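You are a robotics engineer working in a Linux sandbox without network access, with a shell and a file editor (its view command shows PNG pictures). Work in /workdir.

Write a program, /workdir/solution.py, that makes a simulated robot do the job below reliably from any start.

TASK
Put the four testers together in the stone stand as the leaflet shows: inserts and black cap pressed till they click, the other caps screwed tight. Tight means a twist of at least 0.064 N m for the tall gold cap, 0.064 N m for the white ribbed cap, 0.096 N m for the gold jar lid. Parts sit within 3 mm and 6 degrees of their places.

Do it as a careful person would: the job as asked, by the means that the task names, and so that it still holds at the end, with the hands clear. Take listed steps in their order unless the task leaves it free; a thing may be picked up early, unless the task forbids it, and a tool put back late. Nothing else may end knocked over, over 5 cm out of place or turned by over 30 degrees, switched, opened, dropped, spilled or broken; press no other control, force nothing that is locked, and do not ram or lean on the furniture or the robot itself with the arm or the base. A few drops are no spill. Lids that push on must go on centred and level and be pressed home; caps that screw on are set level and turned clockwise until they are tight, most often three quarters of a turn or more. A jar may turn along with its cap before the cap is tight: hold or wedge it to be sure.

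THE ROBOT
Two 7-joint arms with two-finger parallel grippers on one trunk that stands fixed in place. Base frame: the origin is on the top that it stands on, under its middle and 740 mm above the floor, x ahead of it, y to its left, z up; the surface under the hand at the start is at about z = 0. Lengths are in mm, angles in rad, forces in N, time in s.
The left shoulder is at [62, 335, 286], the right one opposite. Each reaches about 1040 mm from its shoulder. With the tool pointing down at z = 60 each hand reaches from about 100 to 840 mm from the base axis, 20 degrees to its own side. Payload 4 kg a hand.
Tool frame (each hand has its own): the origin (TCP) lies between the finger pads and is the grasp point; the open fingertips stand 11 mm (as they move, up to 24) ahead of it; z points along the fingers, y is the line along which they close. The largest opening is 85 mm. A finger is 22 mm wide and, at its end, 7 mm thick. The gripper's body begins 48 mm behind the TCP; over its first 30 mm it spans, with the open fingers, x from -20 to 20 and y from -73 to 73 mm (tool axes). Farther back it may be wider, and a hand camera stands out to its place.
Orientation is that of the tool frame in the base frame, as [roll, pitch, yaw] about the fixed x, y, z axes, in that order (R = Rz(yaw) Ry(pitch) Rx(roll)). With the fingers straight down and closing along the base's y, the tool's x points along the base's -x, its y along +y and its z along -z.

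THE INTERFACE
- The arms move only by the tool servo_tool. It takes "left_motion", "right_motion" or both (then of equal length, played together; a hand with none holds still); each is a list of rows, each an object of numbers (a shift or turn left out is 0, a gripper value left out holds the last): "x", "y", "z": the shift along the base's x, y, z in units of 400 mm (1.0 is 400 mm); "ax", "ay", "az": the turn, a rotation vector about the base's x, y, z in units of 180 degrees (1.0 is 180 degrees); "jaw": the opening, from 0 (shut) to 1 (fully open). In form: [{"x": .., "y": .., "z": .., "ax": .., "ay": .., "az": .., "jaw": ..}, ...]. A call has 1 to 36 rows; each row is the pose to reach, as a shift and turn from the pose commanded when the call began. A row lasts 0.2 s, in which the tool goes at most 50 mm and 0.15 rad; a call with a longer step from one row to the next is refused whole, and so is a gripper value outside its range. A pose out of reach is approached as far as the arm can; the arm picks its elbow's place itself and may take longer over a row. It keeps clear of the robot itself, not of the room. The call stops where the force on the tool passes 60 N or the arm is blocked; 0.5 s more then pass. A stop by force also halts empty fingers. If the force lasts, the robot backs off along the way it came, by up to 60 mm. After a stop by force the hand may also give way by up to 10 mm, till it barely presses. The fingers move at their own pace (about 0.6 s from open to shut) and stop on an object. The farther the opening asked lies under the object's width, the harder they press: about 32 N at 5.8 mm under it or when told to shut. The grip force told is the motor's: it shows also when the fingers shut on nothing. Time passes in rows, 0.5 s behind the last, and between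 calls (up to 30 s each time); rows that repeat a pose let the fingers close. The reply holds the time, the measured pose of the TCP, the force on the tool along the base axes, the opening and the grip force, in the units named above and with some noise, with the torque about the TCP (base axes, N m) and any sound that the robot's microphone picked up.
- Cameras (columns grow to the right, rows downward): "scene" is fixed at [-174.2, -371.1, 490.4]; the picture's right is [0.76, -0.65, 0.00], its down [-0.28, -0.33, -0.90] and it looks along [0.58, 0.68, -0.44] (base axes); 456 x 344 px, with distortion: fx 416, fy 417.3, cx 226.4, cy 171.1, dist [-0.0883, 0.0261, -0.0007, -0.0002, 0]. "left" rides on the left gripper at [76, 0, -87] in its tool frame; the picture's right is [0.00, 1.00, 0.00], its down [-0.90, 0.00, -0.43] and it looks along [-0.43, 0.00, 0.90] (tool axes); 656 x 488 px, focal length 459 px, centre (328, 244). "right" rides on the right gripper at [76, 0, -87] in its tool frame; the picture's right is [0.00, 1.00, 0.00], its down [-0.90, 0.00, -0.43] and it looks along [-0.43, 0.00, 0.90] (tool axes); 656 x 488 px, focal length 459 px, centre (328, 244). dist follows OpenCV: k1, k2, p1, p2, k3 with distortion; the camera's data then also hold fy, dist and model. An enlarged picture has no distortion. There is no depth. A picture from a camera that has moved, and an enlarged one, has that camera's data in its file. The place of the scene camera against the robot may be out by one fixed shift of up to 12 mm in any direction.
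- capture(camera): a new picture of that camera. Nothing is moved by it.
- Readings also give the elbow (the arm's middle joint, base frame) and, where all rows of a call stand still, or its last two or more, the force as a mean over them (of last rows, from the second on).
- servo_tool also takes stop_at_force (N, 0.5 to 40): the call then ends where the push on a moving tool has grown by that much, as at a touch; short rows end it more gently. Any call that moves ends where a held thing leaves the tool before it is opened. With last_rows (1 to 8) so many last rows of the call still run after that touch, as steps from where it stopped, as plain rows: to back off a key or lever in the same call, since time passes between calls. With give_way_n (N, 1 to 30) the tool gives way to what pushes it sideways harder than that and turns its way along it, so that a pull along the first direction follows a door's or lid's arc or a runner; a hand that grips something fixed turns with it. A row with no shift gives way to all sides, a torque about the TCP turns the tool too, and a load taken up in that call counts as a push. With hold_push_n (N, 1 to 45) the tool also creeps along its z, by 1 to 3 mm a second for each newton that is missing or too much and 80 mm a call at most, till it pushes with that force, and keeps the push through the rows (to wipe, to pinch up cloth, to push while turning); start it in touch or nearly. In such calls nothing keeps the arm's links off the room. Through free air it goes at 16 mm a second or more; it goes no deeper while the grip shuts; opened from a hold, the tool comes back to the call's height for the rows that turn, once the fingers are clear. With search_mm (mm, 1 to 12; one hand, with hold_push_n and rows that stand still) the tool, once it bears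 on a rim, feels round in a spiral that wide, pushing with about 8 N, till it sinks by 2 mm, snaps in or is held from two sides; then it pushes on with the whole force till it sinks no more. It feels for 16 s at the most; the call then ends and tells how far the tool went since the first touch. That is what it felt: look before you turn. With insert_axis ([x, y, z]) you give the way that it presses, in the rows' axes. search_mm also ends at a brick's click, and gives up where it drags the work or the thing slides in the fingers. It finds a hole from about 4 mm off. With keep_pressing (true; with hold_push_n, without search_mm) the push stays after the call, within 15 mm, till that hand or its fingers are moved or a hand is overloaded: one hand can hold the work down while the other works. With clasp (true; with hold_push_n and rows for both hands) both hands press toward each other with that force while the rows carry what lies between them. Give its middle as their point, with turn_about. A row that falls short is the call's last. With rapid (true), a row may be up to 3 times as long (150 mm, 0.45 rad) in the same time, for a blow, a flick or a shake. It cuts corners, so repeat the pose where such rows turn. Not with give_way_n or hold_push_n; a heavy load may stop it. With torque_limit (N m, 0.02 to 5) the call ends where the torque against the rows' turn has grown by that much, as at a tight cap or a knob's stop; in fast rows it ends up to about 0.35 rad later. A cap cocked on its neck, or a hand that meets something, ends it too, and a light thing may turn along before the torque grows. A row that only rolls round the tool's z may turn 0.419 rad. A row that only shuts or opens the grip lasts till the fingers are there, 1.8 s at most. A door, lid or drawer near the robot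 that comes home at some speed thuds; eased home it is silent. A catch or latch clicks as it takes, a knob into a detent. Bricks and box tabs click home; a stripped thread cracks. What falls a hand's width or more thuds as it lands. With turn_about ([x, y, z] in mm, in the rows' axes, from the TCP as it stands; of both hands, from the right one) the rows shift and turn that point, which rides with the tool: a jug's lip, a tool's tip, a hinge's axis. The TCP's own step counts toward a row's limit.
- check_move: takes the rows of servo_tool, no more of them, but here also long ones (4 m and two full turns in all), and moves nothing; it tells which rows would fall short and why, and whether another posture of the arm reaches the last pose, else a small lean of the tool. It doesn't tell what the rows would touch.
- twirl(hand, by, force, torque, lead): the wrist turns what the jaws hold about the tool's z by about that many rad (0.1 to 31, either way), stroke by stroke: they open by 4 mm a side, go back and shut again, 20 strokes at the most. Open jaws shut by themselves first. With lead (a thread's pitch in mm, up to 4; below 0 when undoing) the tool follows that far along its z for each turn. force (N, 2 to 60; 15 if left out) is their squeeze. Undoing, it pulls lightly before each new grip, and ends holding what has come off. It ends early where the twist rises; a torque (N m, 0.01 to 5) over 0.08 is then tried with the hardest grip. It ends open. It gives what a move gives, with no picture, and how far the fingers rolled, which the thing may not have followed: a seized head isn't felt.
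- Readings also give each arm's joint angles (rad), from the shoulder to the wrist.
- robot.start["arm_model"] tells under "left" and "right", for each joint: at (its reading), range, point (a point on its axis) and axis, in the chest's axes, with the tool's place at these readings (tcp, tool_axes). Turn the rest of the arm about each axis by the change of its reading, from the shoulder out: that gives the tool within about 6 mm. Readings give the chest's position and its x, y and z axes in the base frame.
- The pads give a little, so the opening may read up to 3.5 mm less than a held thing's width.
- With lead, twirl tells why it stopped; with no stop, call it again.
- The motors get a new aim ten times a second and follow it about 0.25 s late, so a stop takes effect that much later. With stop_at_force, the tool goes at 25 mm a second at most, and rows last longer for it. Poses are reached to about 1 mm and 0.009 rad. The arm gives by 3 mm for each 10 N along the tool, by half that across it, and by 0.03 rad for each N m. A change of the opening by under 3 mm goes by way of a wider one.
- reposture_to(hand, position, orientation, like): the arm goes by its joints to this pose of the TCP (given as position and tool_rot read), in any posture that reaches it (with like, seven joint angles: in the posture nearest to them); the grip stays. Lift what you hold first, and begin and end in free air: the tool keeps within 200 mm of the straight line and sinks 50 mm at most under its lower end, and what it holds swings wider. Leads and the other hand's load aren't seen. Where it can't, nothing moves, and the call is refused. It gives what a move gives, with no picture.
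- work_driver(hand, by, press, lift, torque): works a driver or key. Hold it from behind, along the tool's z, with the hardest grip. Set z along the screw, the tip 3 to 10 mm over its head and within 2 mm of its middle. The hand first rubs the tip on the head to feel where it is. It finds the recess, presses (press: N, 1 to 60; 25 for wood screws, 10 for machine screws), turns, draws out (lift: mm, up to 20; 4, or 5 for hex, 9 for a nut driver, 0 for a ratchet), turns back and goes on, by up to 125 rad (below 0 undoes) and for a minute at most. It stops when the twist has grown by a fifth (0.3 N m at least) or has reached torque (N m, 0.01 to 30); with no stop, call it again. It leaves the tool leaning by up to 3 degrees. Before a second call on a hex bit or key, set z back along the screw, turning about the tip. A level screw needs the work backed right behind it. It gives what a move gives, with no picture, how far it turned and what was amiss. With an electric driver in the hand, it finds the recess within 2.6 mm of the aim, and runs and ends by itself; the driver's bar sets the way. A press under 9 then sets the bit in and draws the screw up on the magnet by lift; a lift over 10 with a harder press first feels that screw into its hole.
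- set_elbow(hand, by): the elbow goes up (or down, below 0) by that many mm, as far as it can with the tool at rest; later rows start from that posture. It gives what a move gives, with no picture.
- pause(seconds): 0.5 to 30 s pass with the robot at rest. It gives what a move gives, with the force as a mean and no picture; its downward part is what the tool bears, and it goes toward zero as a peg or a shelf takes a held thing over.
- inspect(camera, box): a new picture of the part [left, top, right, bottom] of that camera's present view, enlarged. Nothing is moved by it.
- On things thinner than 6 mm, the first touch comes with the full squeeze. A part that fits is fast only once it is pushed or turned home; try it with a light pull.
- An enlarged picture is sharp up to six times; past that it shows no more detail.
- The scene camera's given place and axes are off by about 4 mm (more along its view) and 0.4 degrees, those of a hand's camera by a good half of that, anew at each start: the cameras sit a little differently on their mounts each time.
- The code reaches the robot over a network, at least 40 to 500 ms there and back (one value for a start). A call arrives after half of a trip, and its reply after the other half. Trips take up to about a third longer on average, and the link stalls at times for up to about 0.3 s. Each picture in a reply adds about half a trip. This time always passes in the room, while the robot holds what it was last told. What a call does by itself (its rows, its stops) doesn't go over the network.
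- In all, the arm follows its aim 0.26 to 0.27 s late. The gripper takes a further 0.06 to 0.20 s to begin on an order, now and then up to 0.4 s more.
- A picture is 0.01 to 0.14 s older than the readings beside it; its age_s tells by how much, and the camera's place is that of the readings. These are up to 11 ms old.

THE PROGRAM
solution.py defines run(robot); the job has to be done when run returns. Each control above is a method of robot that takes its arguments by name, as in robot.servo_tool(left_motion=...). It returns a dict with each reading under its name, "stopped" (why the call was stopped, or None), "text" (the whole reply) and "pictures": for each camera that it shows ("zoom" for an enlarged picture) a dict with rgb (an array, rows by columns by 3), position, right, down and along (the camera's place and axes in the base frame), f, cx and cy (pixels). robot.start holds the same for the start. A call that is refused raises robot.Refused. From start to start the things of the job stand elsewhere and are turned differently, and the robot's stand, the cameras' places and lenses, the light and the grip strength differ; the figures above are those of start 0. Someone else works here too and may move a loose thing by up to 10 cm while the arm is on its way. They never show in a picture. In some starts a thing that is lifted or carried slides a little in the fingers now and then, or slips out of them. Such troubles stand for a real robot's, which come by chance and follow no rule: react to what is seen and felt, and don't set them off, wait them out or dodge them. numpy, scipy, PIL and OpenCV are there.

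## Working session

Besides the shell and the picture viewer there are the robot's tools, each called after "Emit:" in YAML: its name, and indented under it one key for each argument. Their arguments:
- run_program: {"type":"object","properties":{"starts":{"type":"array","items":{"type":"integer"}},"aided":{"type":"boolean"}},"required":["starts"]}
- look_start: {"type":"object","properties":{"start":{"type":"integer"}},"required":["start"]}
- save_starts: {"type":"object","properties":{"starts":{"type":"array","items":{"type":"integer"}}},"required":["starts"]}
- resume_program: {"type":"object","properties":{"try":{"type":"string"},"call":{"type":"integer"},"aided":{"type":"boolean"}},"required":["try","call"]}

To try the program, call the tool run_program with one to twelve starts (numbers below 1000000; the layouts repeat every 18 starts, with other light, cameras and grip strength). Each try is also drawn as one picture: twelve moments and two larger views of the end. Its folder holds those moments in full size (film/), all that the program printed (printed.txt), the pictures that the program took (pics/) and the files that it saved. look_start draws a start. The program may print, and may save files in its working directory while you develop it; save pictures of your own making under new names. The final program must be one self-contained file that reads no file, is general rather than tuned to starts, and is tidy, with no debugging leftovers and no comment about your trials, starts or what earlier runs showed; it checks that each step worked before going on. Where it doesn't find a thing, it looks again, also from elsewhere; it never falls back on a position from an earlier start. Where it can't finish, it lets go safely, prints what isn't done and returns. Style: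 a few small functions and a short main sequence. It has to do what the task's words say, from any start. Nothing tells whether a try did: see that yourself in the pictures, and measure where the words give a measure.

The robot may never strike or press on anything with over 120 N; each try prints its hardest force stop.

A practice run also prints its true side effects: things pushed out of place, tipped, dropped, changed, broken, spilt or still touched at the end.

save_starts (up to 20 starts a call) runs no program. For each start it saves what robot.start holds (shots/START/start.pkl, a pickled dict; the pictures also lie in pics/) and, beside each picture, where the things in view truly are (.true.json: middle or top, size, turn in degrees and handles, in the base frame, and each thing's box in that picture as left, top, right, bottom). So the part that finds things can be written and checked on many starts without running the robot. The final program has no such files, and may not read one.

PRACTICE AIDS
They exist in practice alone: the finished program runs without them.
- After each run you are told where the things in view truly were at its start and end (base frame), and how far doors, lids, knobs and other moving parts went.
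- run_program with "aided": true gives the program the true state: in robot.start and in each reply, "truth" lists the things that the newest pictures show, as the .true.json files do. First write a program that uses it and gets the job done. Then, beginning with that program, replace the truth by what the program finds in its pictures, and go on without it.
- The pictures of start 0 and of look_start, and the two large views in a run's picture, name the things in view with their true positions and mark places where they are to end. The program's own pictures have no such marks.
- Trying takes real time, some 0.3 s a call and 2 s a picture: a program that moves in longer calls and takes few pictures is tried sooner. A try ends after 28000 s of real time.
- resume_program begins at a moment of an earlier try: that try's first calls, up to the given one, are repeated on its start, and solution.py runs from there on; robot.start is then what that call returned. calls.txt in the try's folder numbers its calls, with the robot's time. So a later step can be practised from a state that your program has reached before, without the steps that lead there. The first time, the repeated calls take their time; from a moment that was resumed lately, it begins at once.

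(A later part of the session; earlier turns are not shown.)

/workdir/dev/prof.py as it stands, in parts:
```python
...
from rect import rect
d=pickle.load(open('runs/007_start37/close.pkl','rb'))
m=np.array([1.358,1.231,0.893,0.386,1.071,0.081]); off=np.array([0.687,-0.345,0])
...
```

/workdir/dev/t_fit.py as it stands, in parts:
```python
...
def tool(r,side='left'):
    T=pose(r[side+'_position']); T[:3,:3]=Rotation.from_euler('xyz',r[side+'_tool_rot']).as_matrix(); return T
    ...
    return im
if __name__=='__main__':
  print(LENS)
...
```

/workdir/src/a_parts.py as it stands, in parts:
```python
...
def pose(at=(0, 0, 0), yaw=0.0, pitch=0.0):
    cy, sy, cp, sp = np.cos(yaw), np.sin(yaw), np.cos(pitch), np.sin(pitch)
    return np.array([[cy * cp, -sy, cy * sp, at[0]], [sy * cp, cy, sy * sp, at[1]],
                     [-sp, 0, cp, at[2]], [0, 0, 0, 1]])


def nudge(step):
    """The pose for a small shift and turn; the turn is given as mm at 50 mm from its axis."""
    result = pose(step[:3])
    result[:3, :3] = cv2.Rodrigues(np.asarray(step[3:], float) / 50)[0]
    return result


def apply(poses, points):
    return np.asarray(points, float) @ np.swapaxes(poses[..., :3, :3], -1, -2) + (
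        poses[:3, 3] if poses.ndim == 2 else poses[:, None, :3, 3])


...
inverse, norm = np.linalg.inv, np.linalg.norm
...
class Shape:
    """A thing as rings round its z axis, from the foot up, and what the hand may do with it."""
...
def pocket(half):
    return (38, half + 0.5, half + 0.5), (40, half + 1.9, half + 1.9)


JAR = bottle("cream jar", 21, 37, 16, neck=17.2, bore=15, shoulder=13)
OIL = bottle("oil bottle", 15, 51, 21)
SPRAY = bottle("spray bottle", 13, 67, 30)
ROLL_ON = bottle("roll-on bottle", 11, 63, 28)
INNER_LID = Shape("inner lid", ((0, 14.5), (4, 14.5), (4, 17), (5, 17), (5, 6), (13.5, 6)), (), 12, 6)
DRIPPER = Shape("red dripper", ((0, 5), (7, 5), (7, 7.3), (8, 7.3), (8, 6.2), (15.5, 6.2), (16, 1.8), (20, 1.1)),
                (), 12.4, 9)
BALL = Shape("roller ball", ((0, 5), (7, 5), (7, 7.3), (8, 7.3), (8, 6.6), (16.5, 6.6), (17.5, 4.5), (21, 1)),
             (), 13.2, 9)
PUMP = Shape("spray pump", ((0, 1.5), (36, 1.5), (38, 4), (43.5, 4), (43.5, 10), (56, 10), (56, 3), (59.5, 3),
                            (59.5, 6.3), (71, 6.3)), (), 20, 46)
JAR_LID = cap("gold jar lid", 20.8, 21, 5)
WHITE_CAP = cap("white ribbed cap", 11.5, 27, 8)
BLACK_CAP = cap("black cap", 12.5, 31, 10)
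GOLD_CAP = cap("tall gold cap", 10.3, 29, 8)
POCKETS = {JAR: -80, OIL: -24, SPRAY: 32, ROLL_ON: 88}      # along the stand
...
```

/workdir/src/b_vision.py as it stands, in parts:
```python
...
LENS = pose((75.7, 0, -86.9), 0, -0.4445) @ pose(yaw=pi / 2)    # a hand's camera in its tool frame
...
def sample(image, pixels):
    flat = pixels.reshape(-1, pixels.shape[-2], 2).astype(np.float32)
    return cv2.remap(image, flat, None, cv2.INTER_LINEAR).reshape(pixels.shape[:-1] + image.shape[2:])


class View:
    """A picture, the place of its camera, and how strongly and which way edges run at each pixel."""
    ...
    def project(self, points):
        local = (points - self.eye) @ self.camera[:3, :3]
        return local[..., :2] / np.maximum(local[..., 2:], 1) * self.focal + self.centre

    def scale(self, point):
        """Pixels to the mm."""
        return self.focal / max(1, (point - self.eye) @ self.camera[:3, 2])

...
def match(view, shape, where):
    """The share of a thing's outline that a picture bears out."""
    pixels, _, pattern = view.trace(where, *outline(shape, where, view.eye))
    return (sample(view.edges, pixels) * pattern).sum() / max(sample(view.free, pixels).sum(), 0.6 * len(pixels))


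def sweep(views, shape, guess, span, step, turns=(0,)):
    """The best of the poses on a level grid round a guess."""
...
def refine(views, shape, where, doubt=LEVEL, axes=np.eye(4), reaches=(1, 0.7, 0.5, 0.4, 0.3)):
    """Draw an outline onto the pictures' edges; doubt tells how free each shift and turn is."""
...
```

View /workdir/tmp/a.png

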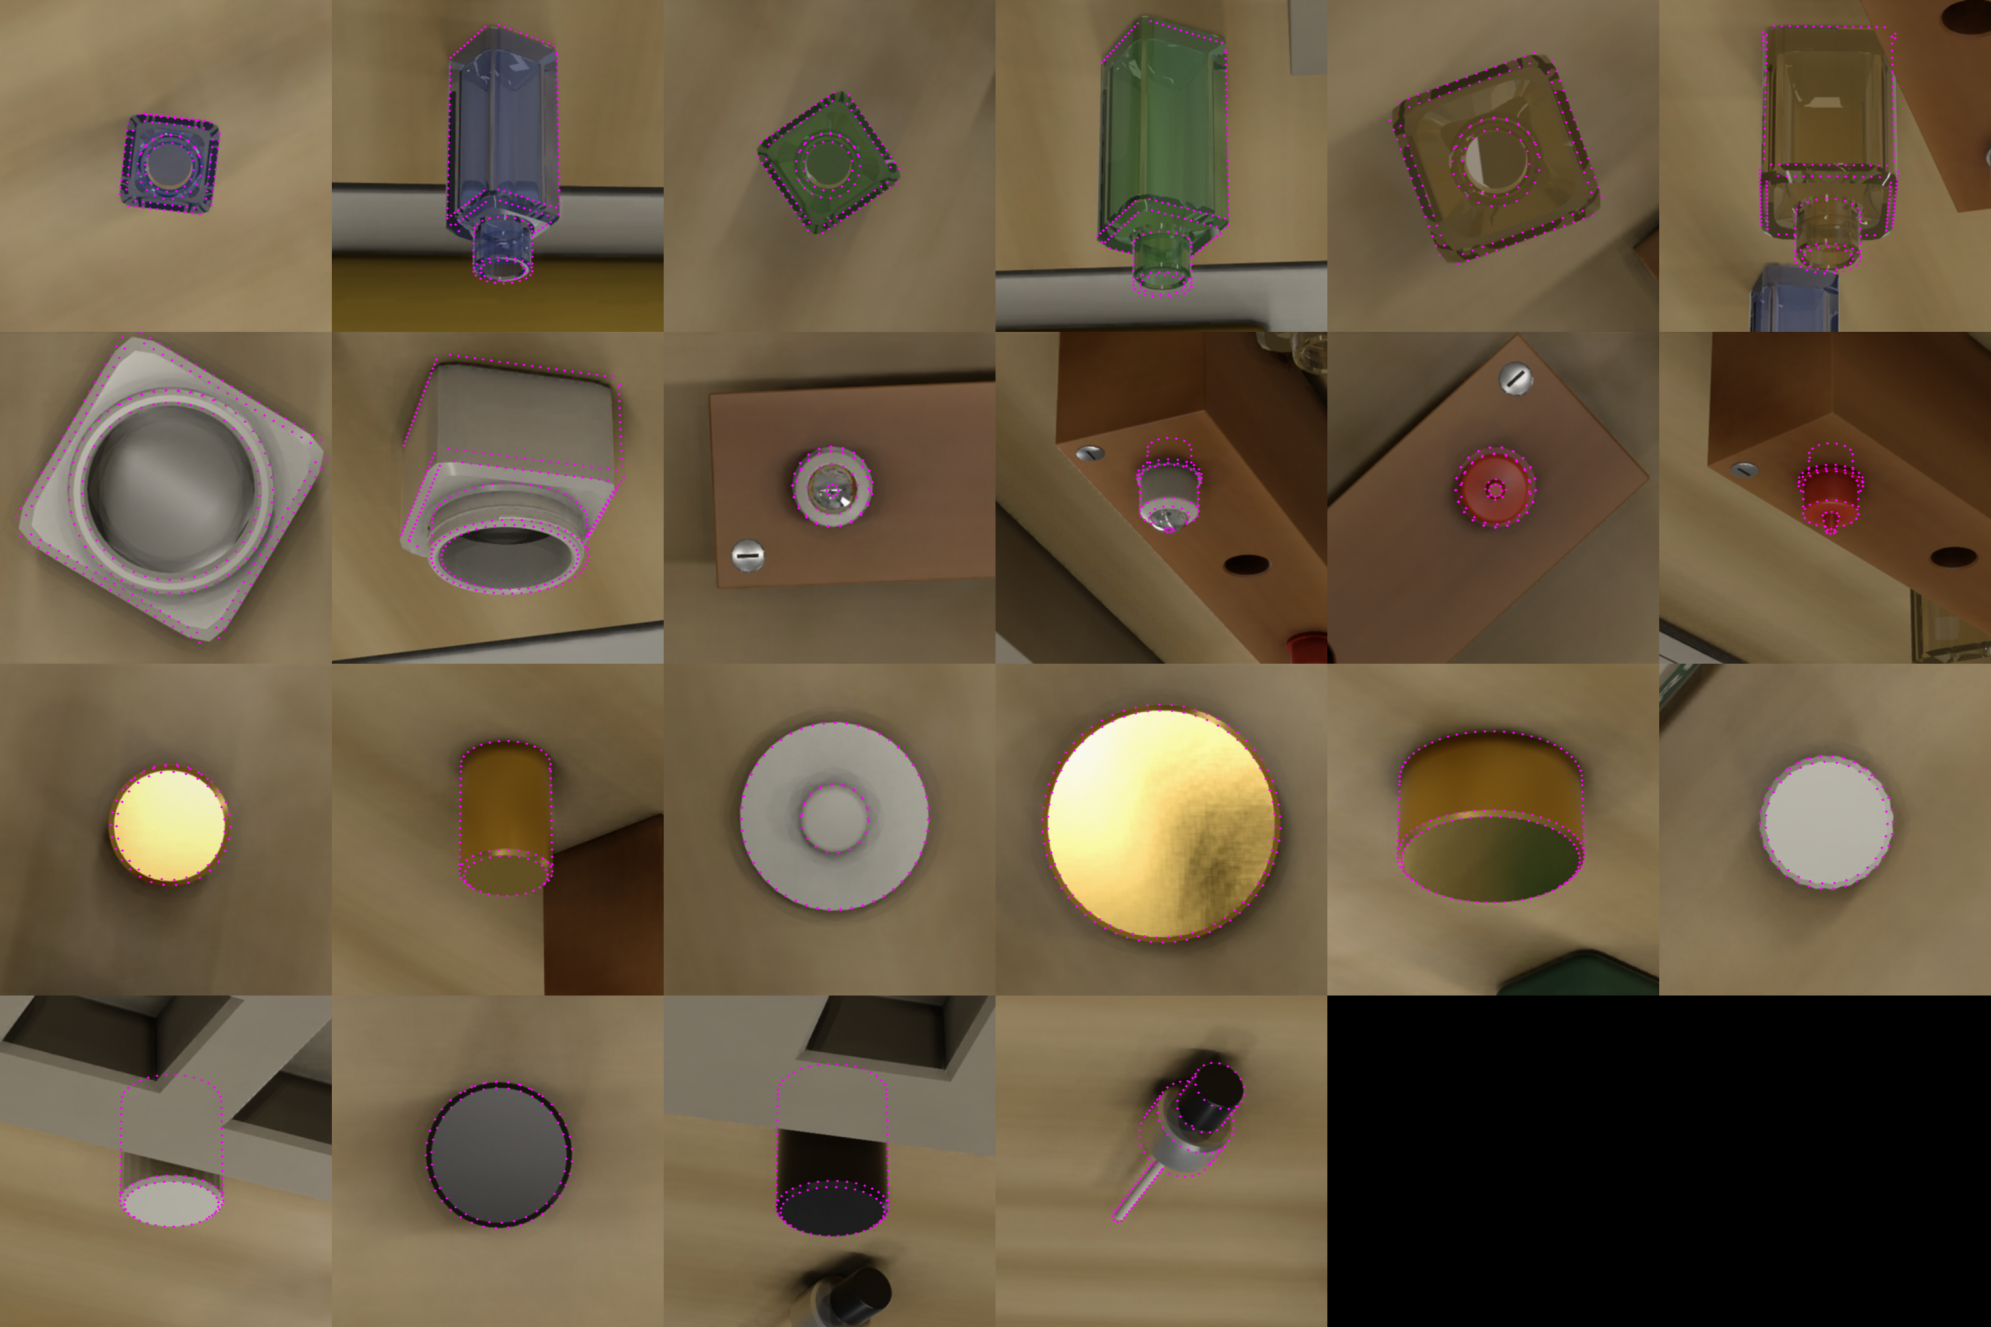

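View /workdir/tmp/leaf.png

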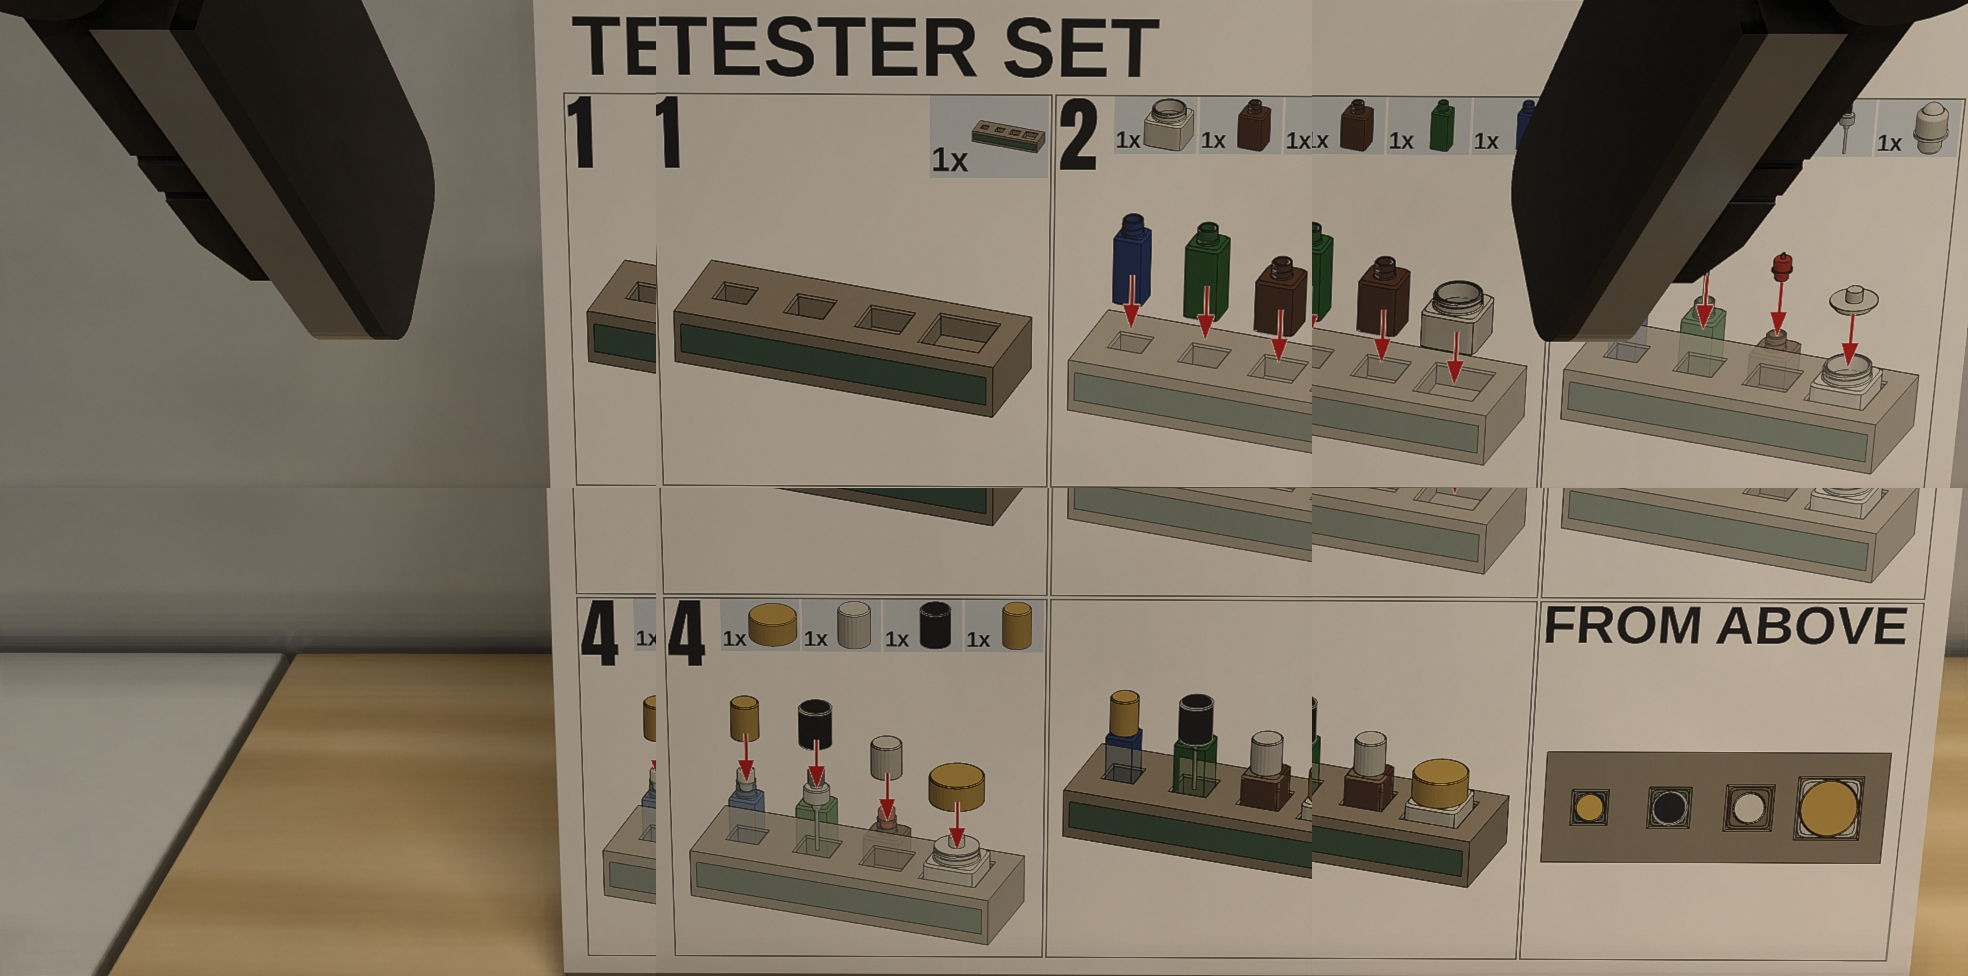

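```bash
cd /workdir; export OMP_NUM_THREADS=1; cat > dev/t_rect.py <<'E'
import pickle,sys
exec(open('dev/t_fit.py').read().split("if __name__")[0])
def calib(d):
    lens=LENS; stand=pose((276,130,0))
    for rnd in range(2):
        obs=[]
        for k,(p,r) in d.items():
            if k[0] not in('pocket','stand'): continue
            v=View(p,tool(r),lens)
            for i,(b,y) in enumerate(POCKETS.items()):
                if k[0]=='pocket' and k[1]!=i or k[0]=='stand' and i not in(0,3): continue
                sh=Shape('p',pocket(b.width/2)[:1],((0,pocket(b.width/2)[1]),))
                w=refine([v],sh,sweep([v],sh,stand@pose((0,y,0)),8 if rnd==0 else 2,.5),(5,5,5,.01,.01,5))
                obs.append((v,y,v.project(apply(w,(0,0,39))),match(v,sh,w)))
        def res(x):
            out=[]
            for v,y,uv,m in obs:
                v.camera=v.tool@LENS@nudge(x[:6]); P=apply(pose((x[6],x[7],0),x[8]/100),(0,y,39))
                out+=list((v.project(P)-uv)/v.scale(P))
            return np.r_[out,x[:3]*.2/3,x[3:6]*.2/.3]
        o=least_squares(res,np.r_[np.zeros(6),276,130,0],loss='soft_l1',f_scale=.2); x=o.x
        lens=LENS@nudge(x[:6]); stand=pose((x[6],x[7],0),x[8]/100)
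    return lens,stand
def plane(v,rgb,O,U,V,ur,vr,k=10):
    u,w=np.meshgrid(np.arange(ur[0],ur[1],1/k),np.arange(vr[1],vr[0],-1/k))
    im=sample(rgb,v.project(O+u[...,None]*U+w[...,None]*V))[...,::-1].copy()
    im=(255*(im/255.)**.7).astype(np.uint8)
    ov=im.copy()
    for a in range(int(np.ceil(ur[0]/5))*5,int(ur[1]),5):
        x=int((a-ur[0])*k); cv2.line(ov,(x,0),(x,9999),(255,255,0),1); cv2.putText(im,str(a),(x,12),0,.4,(0,0,255))
    for a in range(int(np.ceil(vr[0]/5))*5,int(vr[1]),5):
        y=int((vr[1]-a)*k); cv2.line(ov,(0,y),(9999,y),(255,255,0),1); cv2.putText(im,str(a),(0,y),0,.4,(0,0,255))
    return cv2.addWeighted(im,.7,ov,.3,0)
things={ROLL_ON:('rollon',491,353,0,58),SPRAY:('spray',348,296,0,-121),OIL:('oil',450,245,0,-17),JAR:('jar',208,310,0,-29),BALL:('ball',401,213,43,0),DRIPPER:('drip',401,117,43,0),GOLD_CAP:('gold',399,55,0,0),INNER_LID:('inner',440,-66,0,0),JAR_LID:('lid',318,-75,0,0),WHITE_CAP:('white',199,57,0,0),BLACK_CAP:('black',189,151,0,0),PUMP:('pump',80,131,10,-18)}
if __name__=='__main__':
    d=pickle.load(open('runs/007_start37/close.pkl','rb')); lens,stand=calib(d)
    ims=[]
    for sh in (JAR,OIL,SPRAY,ROLL_ON):
        n,x,y,z,yaw=things[sh]
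        p,r=d[n,.05]; v=View(p,tool(r),lens); g=pose((x,y,z),np.radians(yaw)); w=refine([v],sh,sweep([v],sh,g,3,.5,np.radians([-2,0,2])))
        top=plane(v,p['rgb'],apply(w,(0,0,sh.rings[1][0])),w[:3,0],w[:3,1],(-24,24),(-24,24))
        p,r=d[n,1.05]; v=View(p,tool(r),lens); e=apply(inverse(w),v.eye); 
        k=np.round(np.arctan2(e[1],e[0])/(pi/2)); w2=w@pose(yaw=k*pi/2)
        side=plane(v,p['rgb'],apply(w2,(sh.width/2,0,0)),w2[:3,1],w2[:3,2],(-24,24),(-4,80))
        ims.append(np.vstack([top,side]))
    cv2.imwrite('tmp/a.png',np.hstack(ims))
E
python3 dev/t_rect.py; python3 - <<'E'
import pickle
d=pickle.load(open('/workdir/runs/004_start0/close.pkl','rb')); print(list(d.keys()) if isinstance(d,dict) else len(d))
E
ls runs/004_start0/pics | head -50
```

```text
[('rollon', 0.55), ('rollon', -0.2), ('spray', 0.55), ('spray', -0.2), ('jar', 0.55), ('jar', -0.2), ('ball', 0.55), ('ball', -0.2), ('drip', 0.55), ('drip', -0.2), ('pump', 0.55), ('pump', -0.2), ('oil', 0.55), ('oil', -0.2), ('gold', 0.55), ('gold', -0.2), ('white', 0.55), ('white', -0.2), ('inner', 0.55), ('inner', -0.2), ('lid', 0.55), ('lid', -0.2), ('black', 0.55), ('black', -0.2), ('stand', 0.55), ('stand', -0.2)]
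000_left.json
000_left.png
000_right.json
000_right.png
000_scene.json
000_scene.png
003_zoom.json
003_zoom.png
006_zoom.json
006_zoom.png
009_zoom.json
009_zoom.png
011_zoom.json
011_zoom.png
013_zoom.json
013_zoom.png
016_zoom.json
016_zoom.png
018_zoom.json
018_zoom.png
020_zoom.json
020_zoom.png
023_zoom.json
023_zoom.png
025_zoom.json
025_zoom.png
028_zoom.json
028_zoom.png
030_zoom.json
030_zoom.png
033_zoom.json
033_zoom.png
036_zoom.json
036_zoom.png
038_zoom.json
038_zoom.png
040_zoom.json
040_zoom.png
043_zoom.json
043_zoom.png
045_zoom.json
045_zoom.png
047_zoom.json
047_zoom.png
050_zoom.json
050_zoom.png
052_zoom.json
052_zoom.png
054_zoom.json
054_zoom.png
```

View /workdir/tmp/a.png

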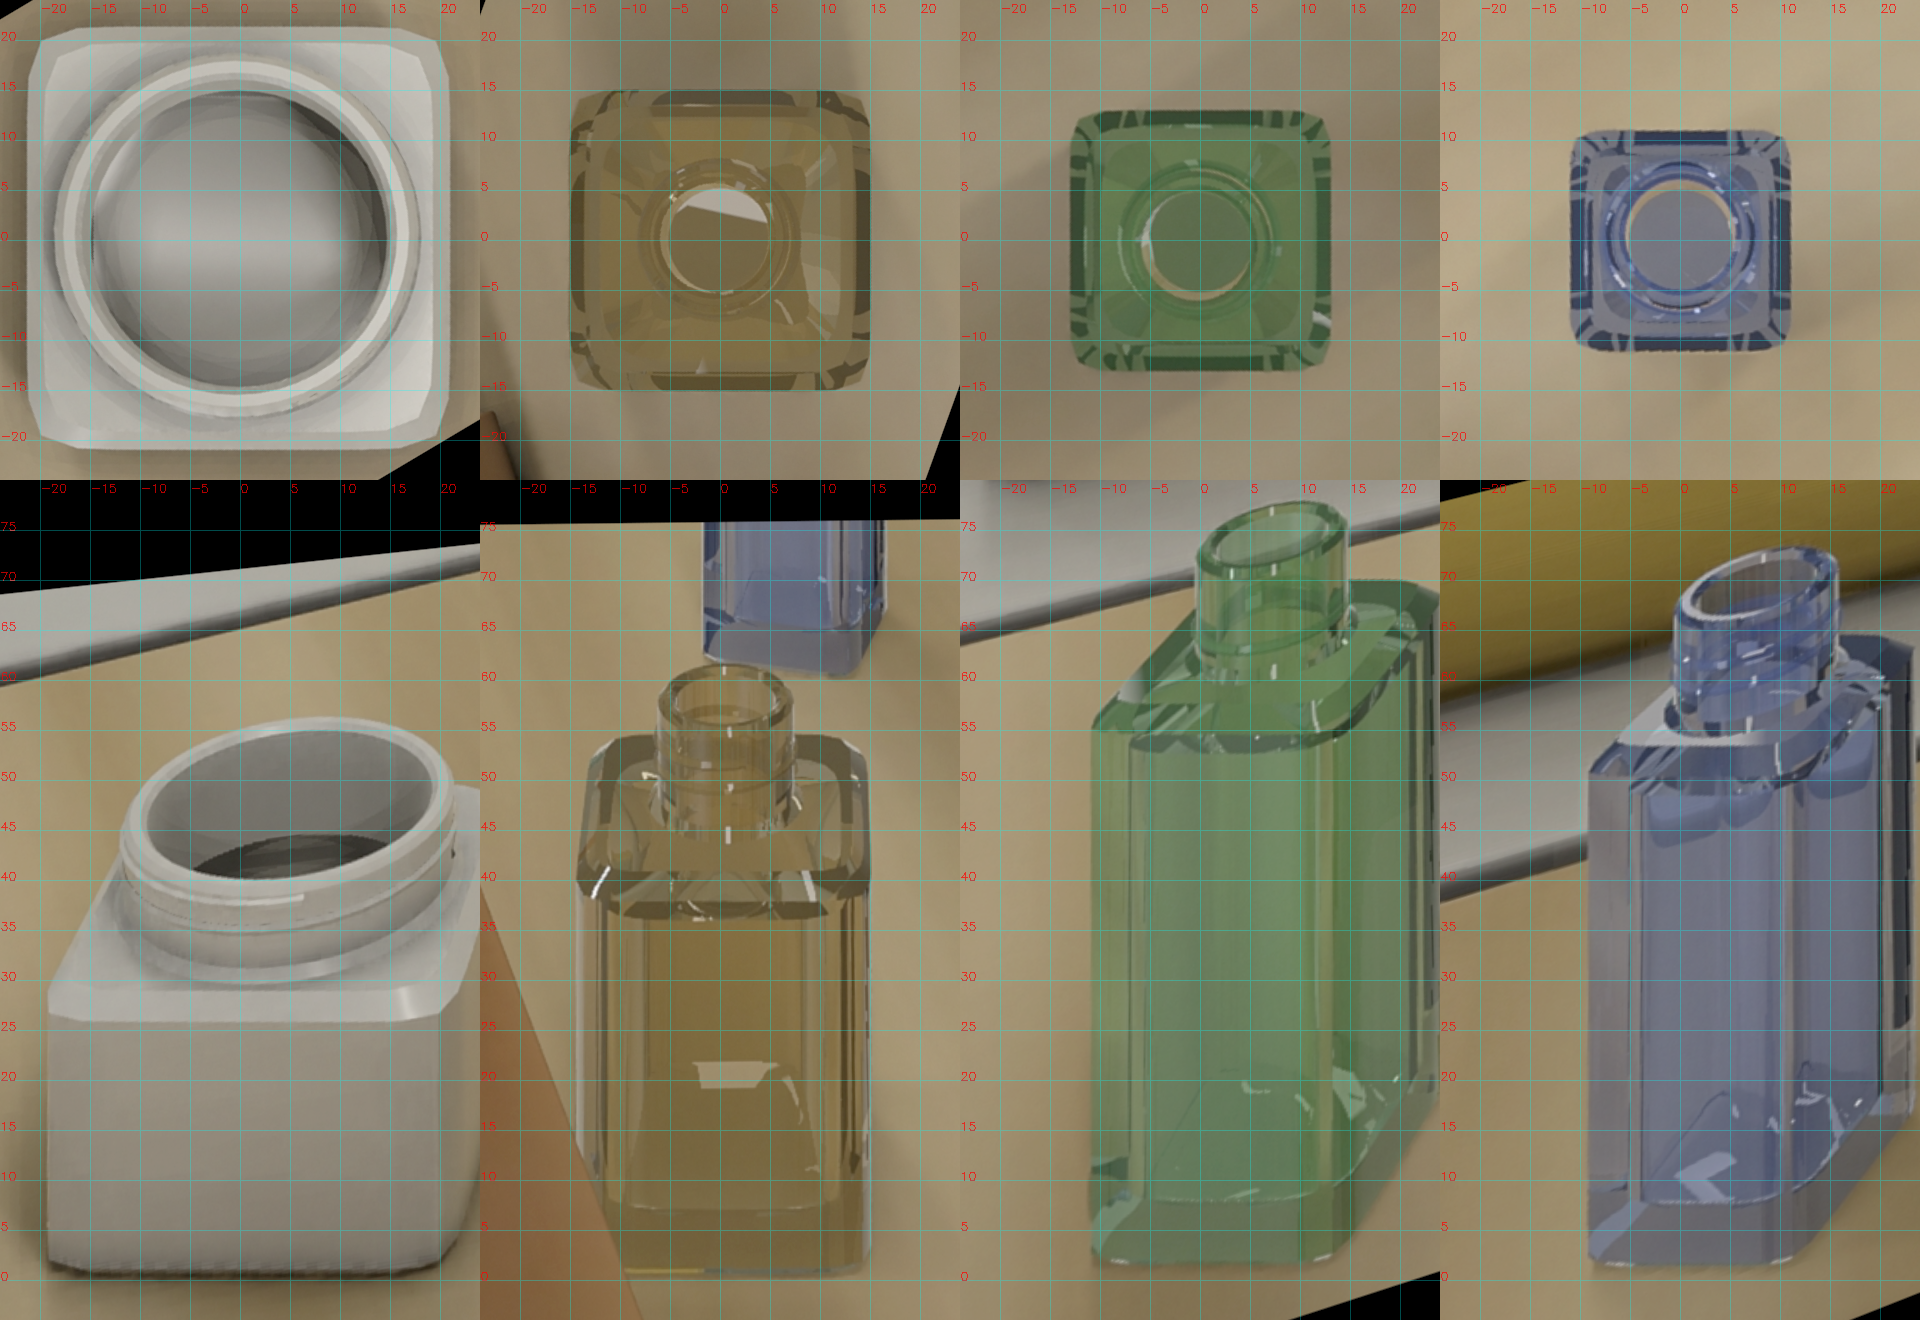

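```bash
cd /workdir; export OMP_NUM_THREADS=1; cat > dev/t_rect2.py <<'E'
exec(open('dev/t_rect.py').read().split("if __name__")[0])
d0=pickle.load(open('runs/004_start0/close.pkl','rb'))
print(type(d0['pump',-0.2]), len(d0['pump',-0.2]))
def get(k):
    p=d0[k]; p=p[0] if isinstance(p,(tuple,list)) else p
    cam=np.eye(4); cam[:3]=np.c_[p['right'],p['down'],p['along'],p['position']]
    return View(p,cam,np.eye(4)),p
ims=[]
for sl in(-0.2,0.55):
    v,p=get(('pump',sl)); g=pose((290,465,10),np.radians(-160-90),pi/2)@pose((0,0,-35.5))
    w=refine([v],PUMP,sweep([v],PUMP,g,6,.5,np.radians([-3,0,3])))
    print(apply(inverse(w),v.eye))
    ims.append(plane(v,p['rgb'],w[:3,3],w[:3,1],w[:3,2],(-18,18),(-4,76)))
d=pickle.load(open('runs/007_start37/close.pkl','rb')); lens,stand=calib(d)
col=[]
for sh in (BALL,DRIPPER):
    n,x,y,z,yaw=things[sh]
    p,r=d[n,1.05]; v=View(p,tool(r),lens); e=v.eye-[x,y,z]; w2=pose((x,y,z),np.arctan2(e[1],e[0])); print(n,np.degrees(np.arctan2(e[2],np.hypot(*e[:2]))))
    col.append(plane(v,p['rgb'],w2[:3,3],w2[:3,1],w2[:3,2],(-12,12),(0,25),16))
ims.append(np.vstack(col))
col=[]
for n,P in (('inner',(442,-25,0)),('lid',(396,75,0))):
    v,p=get((n,0.55)); e=v.eye-P; w2=pose(P,np.arctan2(e[1],e[0])); print(n,np.degrees(np.arctan2(e[2],np.hypot(*e[:2]))))
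    col.append(plane(v,p['rgb'],w2[:3,3],w2[:3,1],w2[:3,2],(-24,24),(-14,26),10))
ims.append(np.vstack(col))
cv2.imwrite('tmp/a.png',np.hstack(ims))
E
python3 dev/t_rect2.py
```

```text
Traceback (most recent call last):
  File "/workdir/dev/t_rect2.py", line 1, in <module>
    exec(open('dev/t_rect.py').read().split("if __name__")[0])
    ~~~~^^^^^^^^^^^^^^^^^^^^^^^^^^^^^^^^^^^^^^^^^^^^^^^^^^^^^^
  File "<string>", line 2
    exec(open('dev/t_fit.py').read().split("
                                           ^
SyntaxError: unterminated string literal (detected at line 2)
```

View /workdir/tmp/a.png

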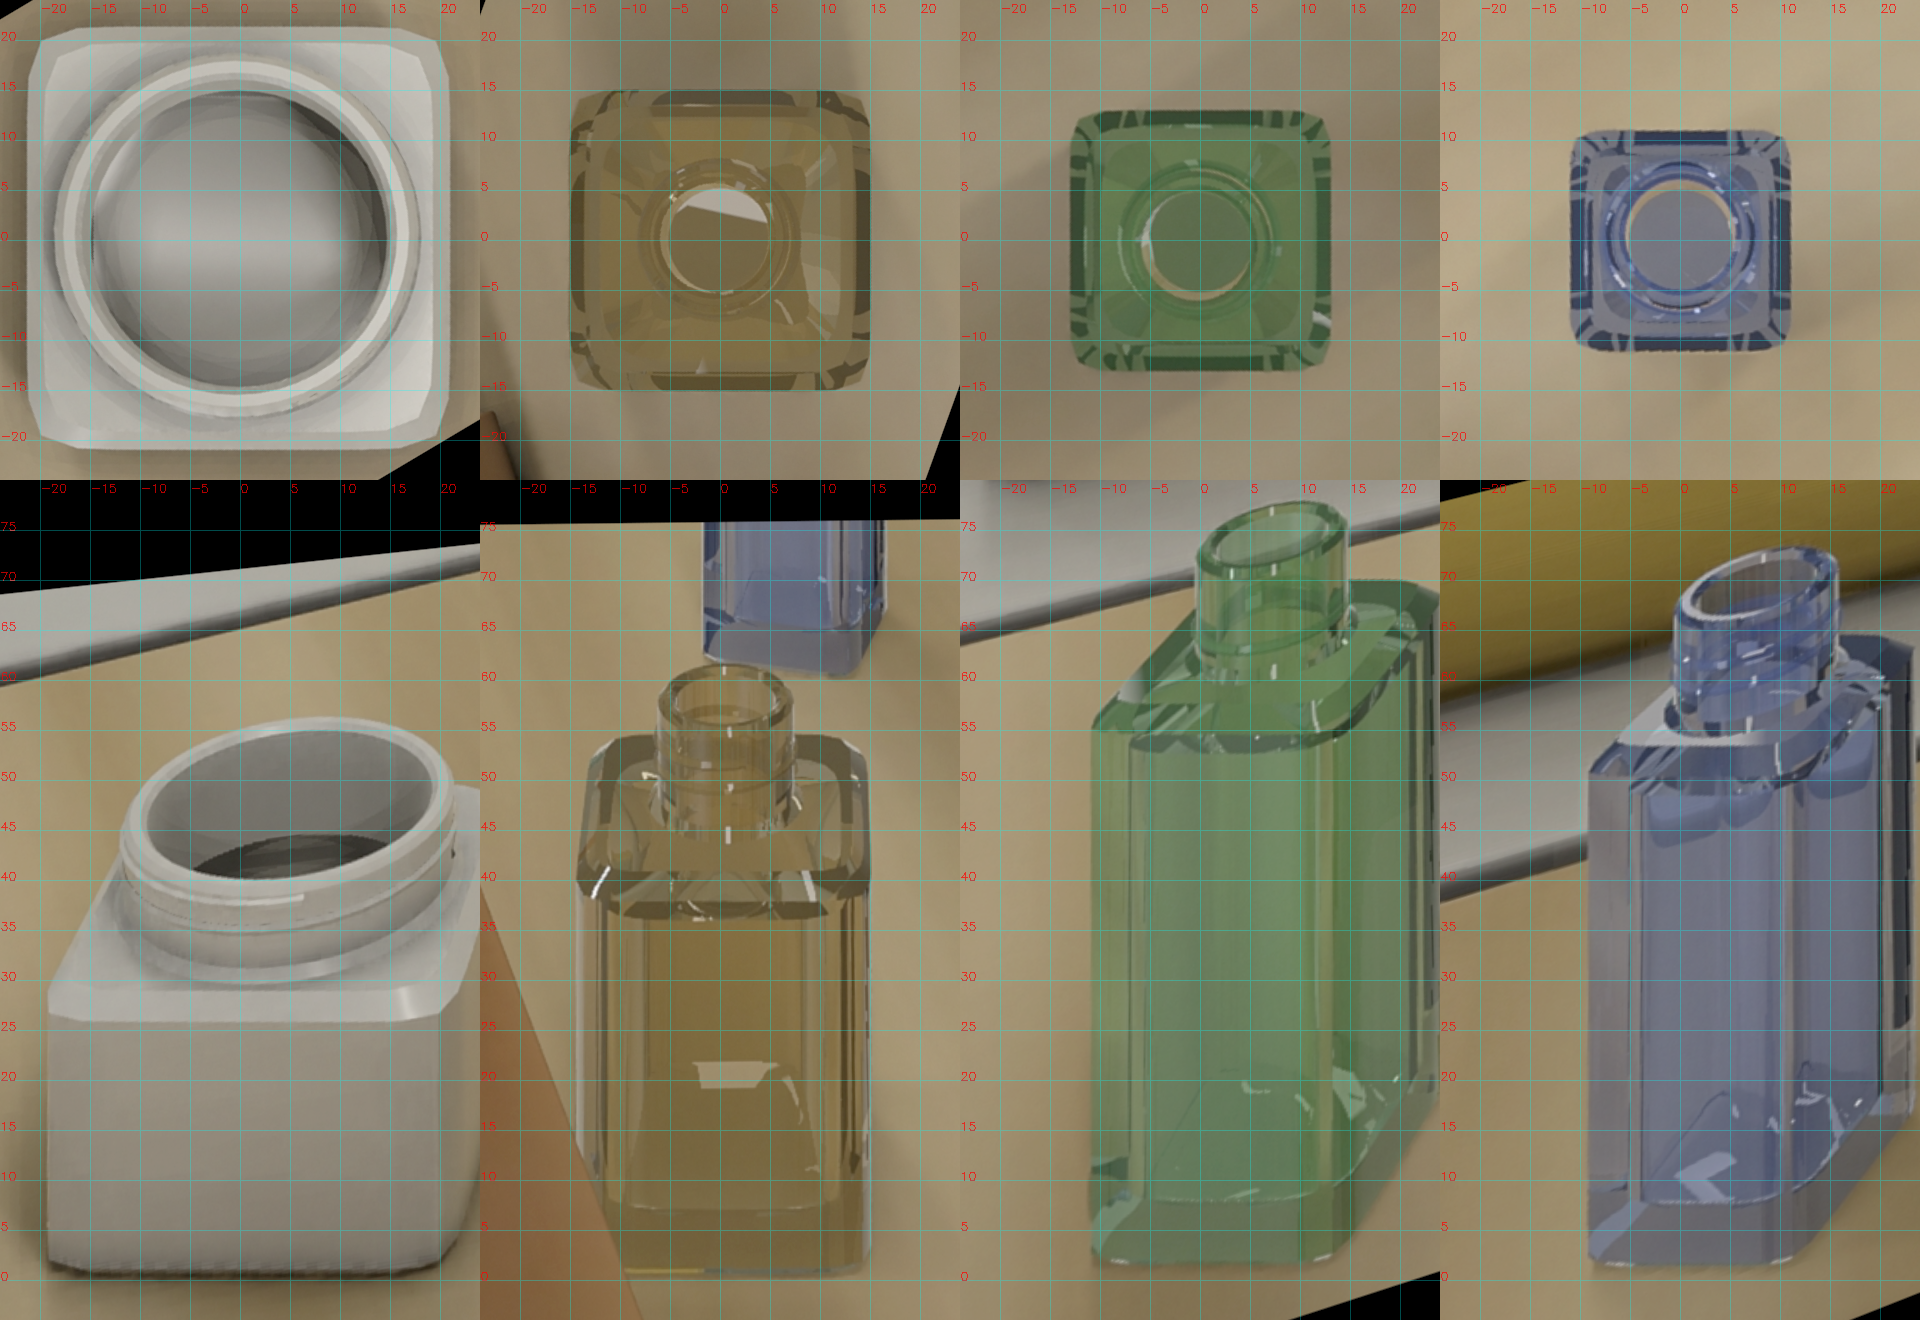

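```bash
cd /workdir; export OMP_NUM_THREADS=1; sed -i '1s/split("if __name__")\[0\]/rsplit("if __name__",1)[0]/' dev/t_rect2.py; rm tmp/a.png; python3 dev/t_rect2.py
```

```text
<class 'tuple'> 2
[-320.4    72.47   59.04]
[-193.6   111.56 -218.83]
ball 31.365108959497864
drip 31.24977575141359
inner 50.66477042957365
lid 58.537393556635905
```

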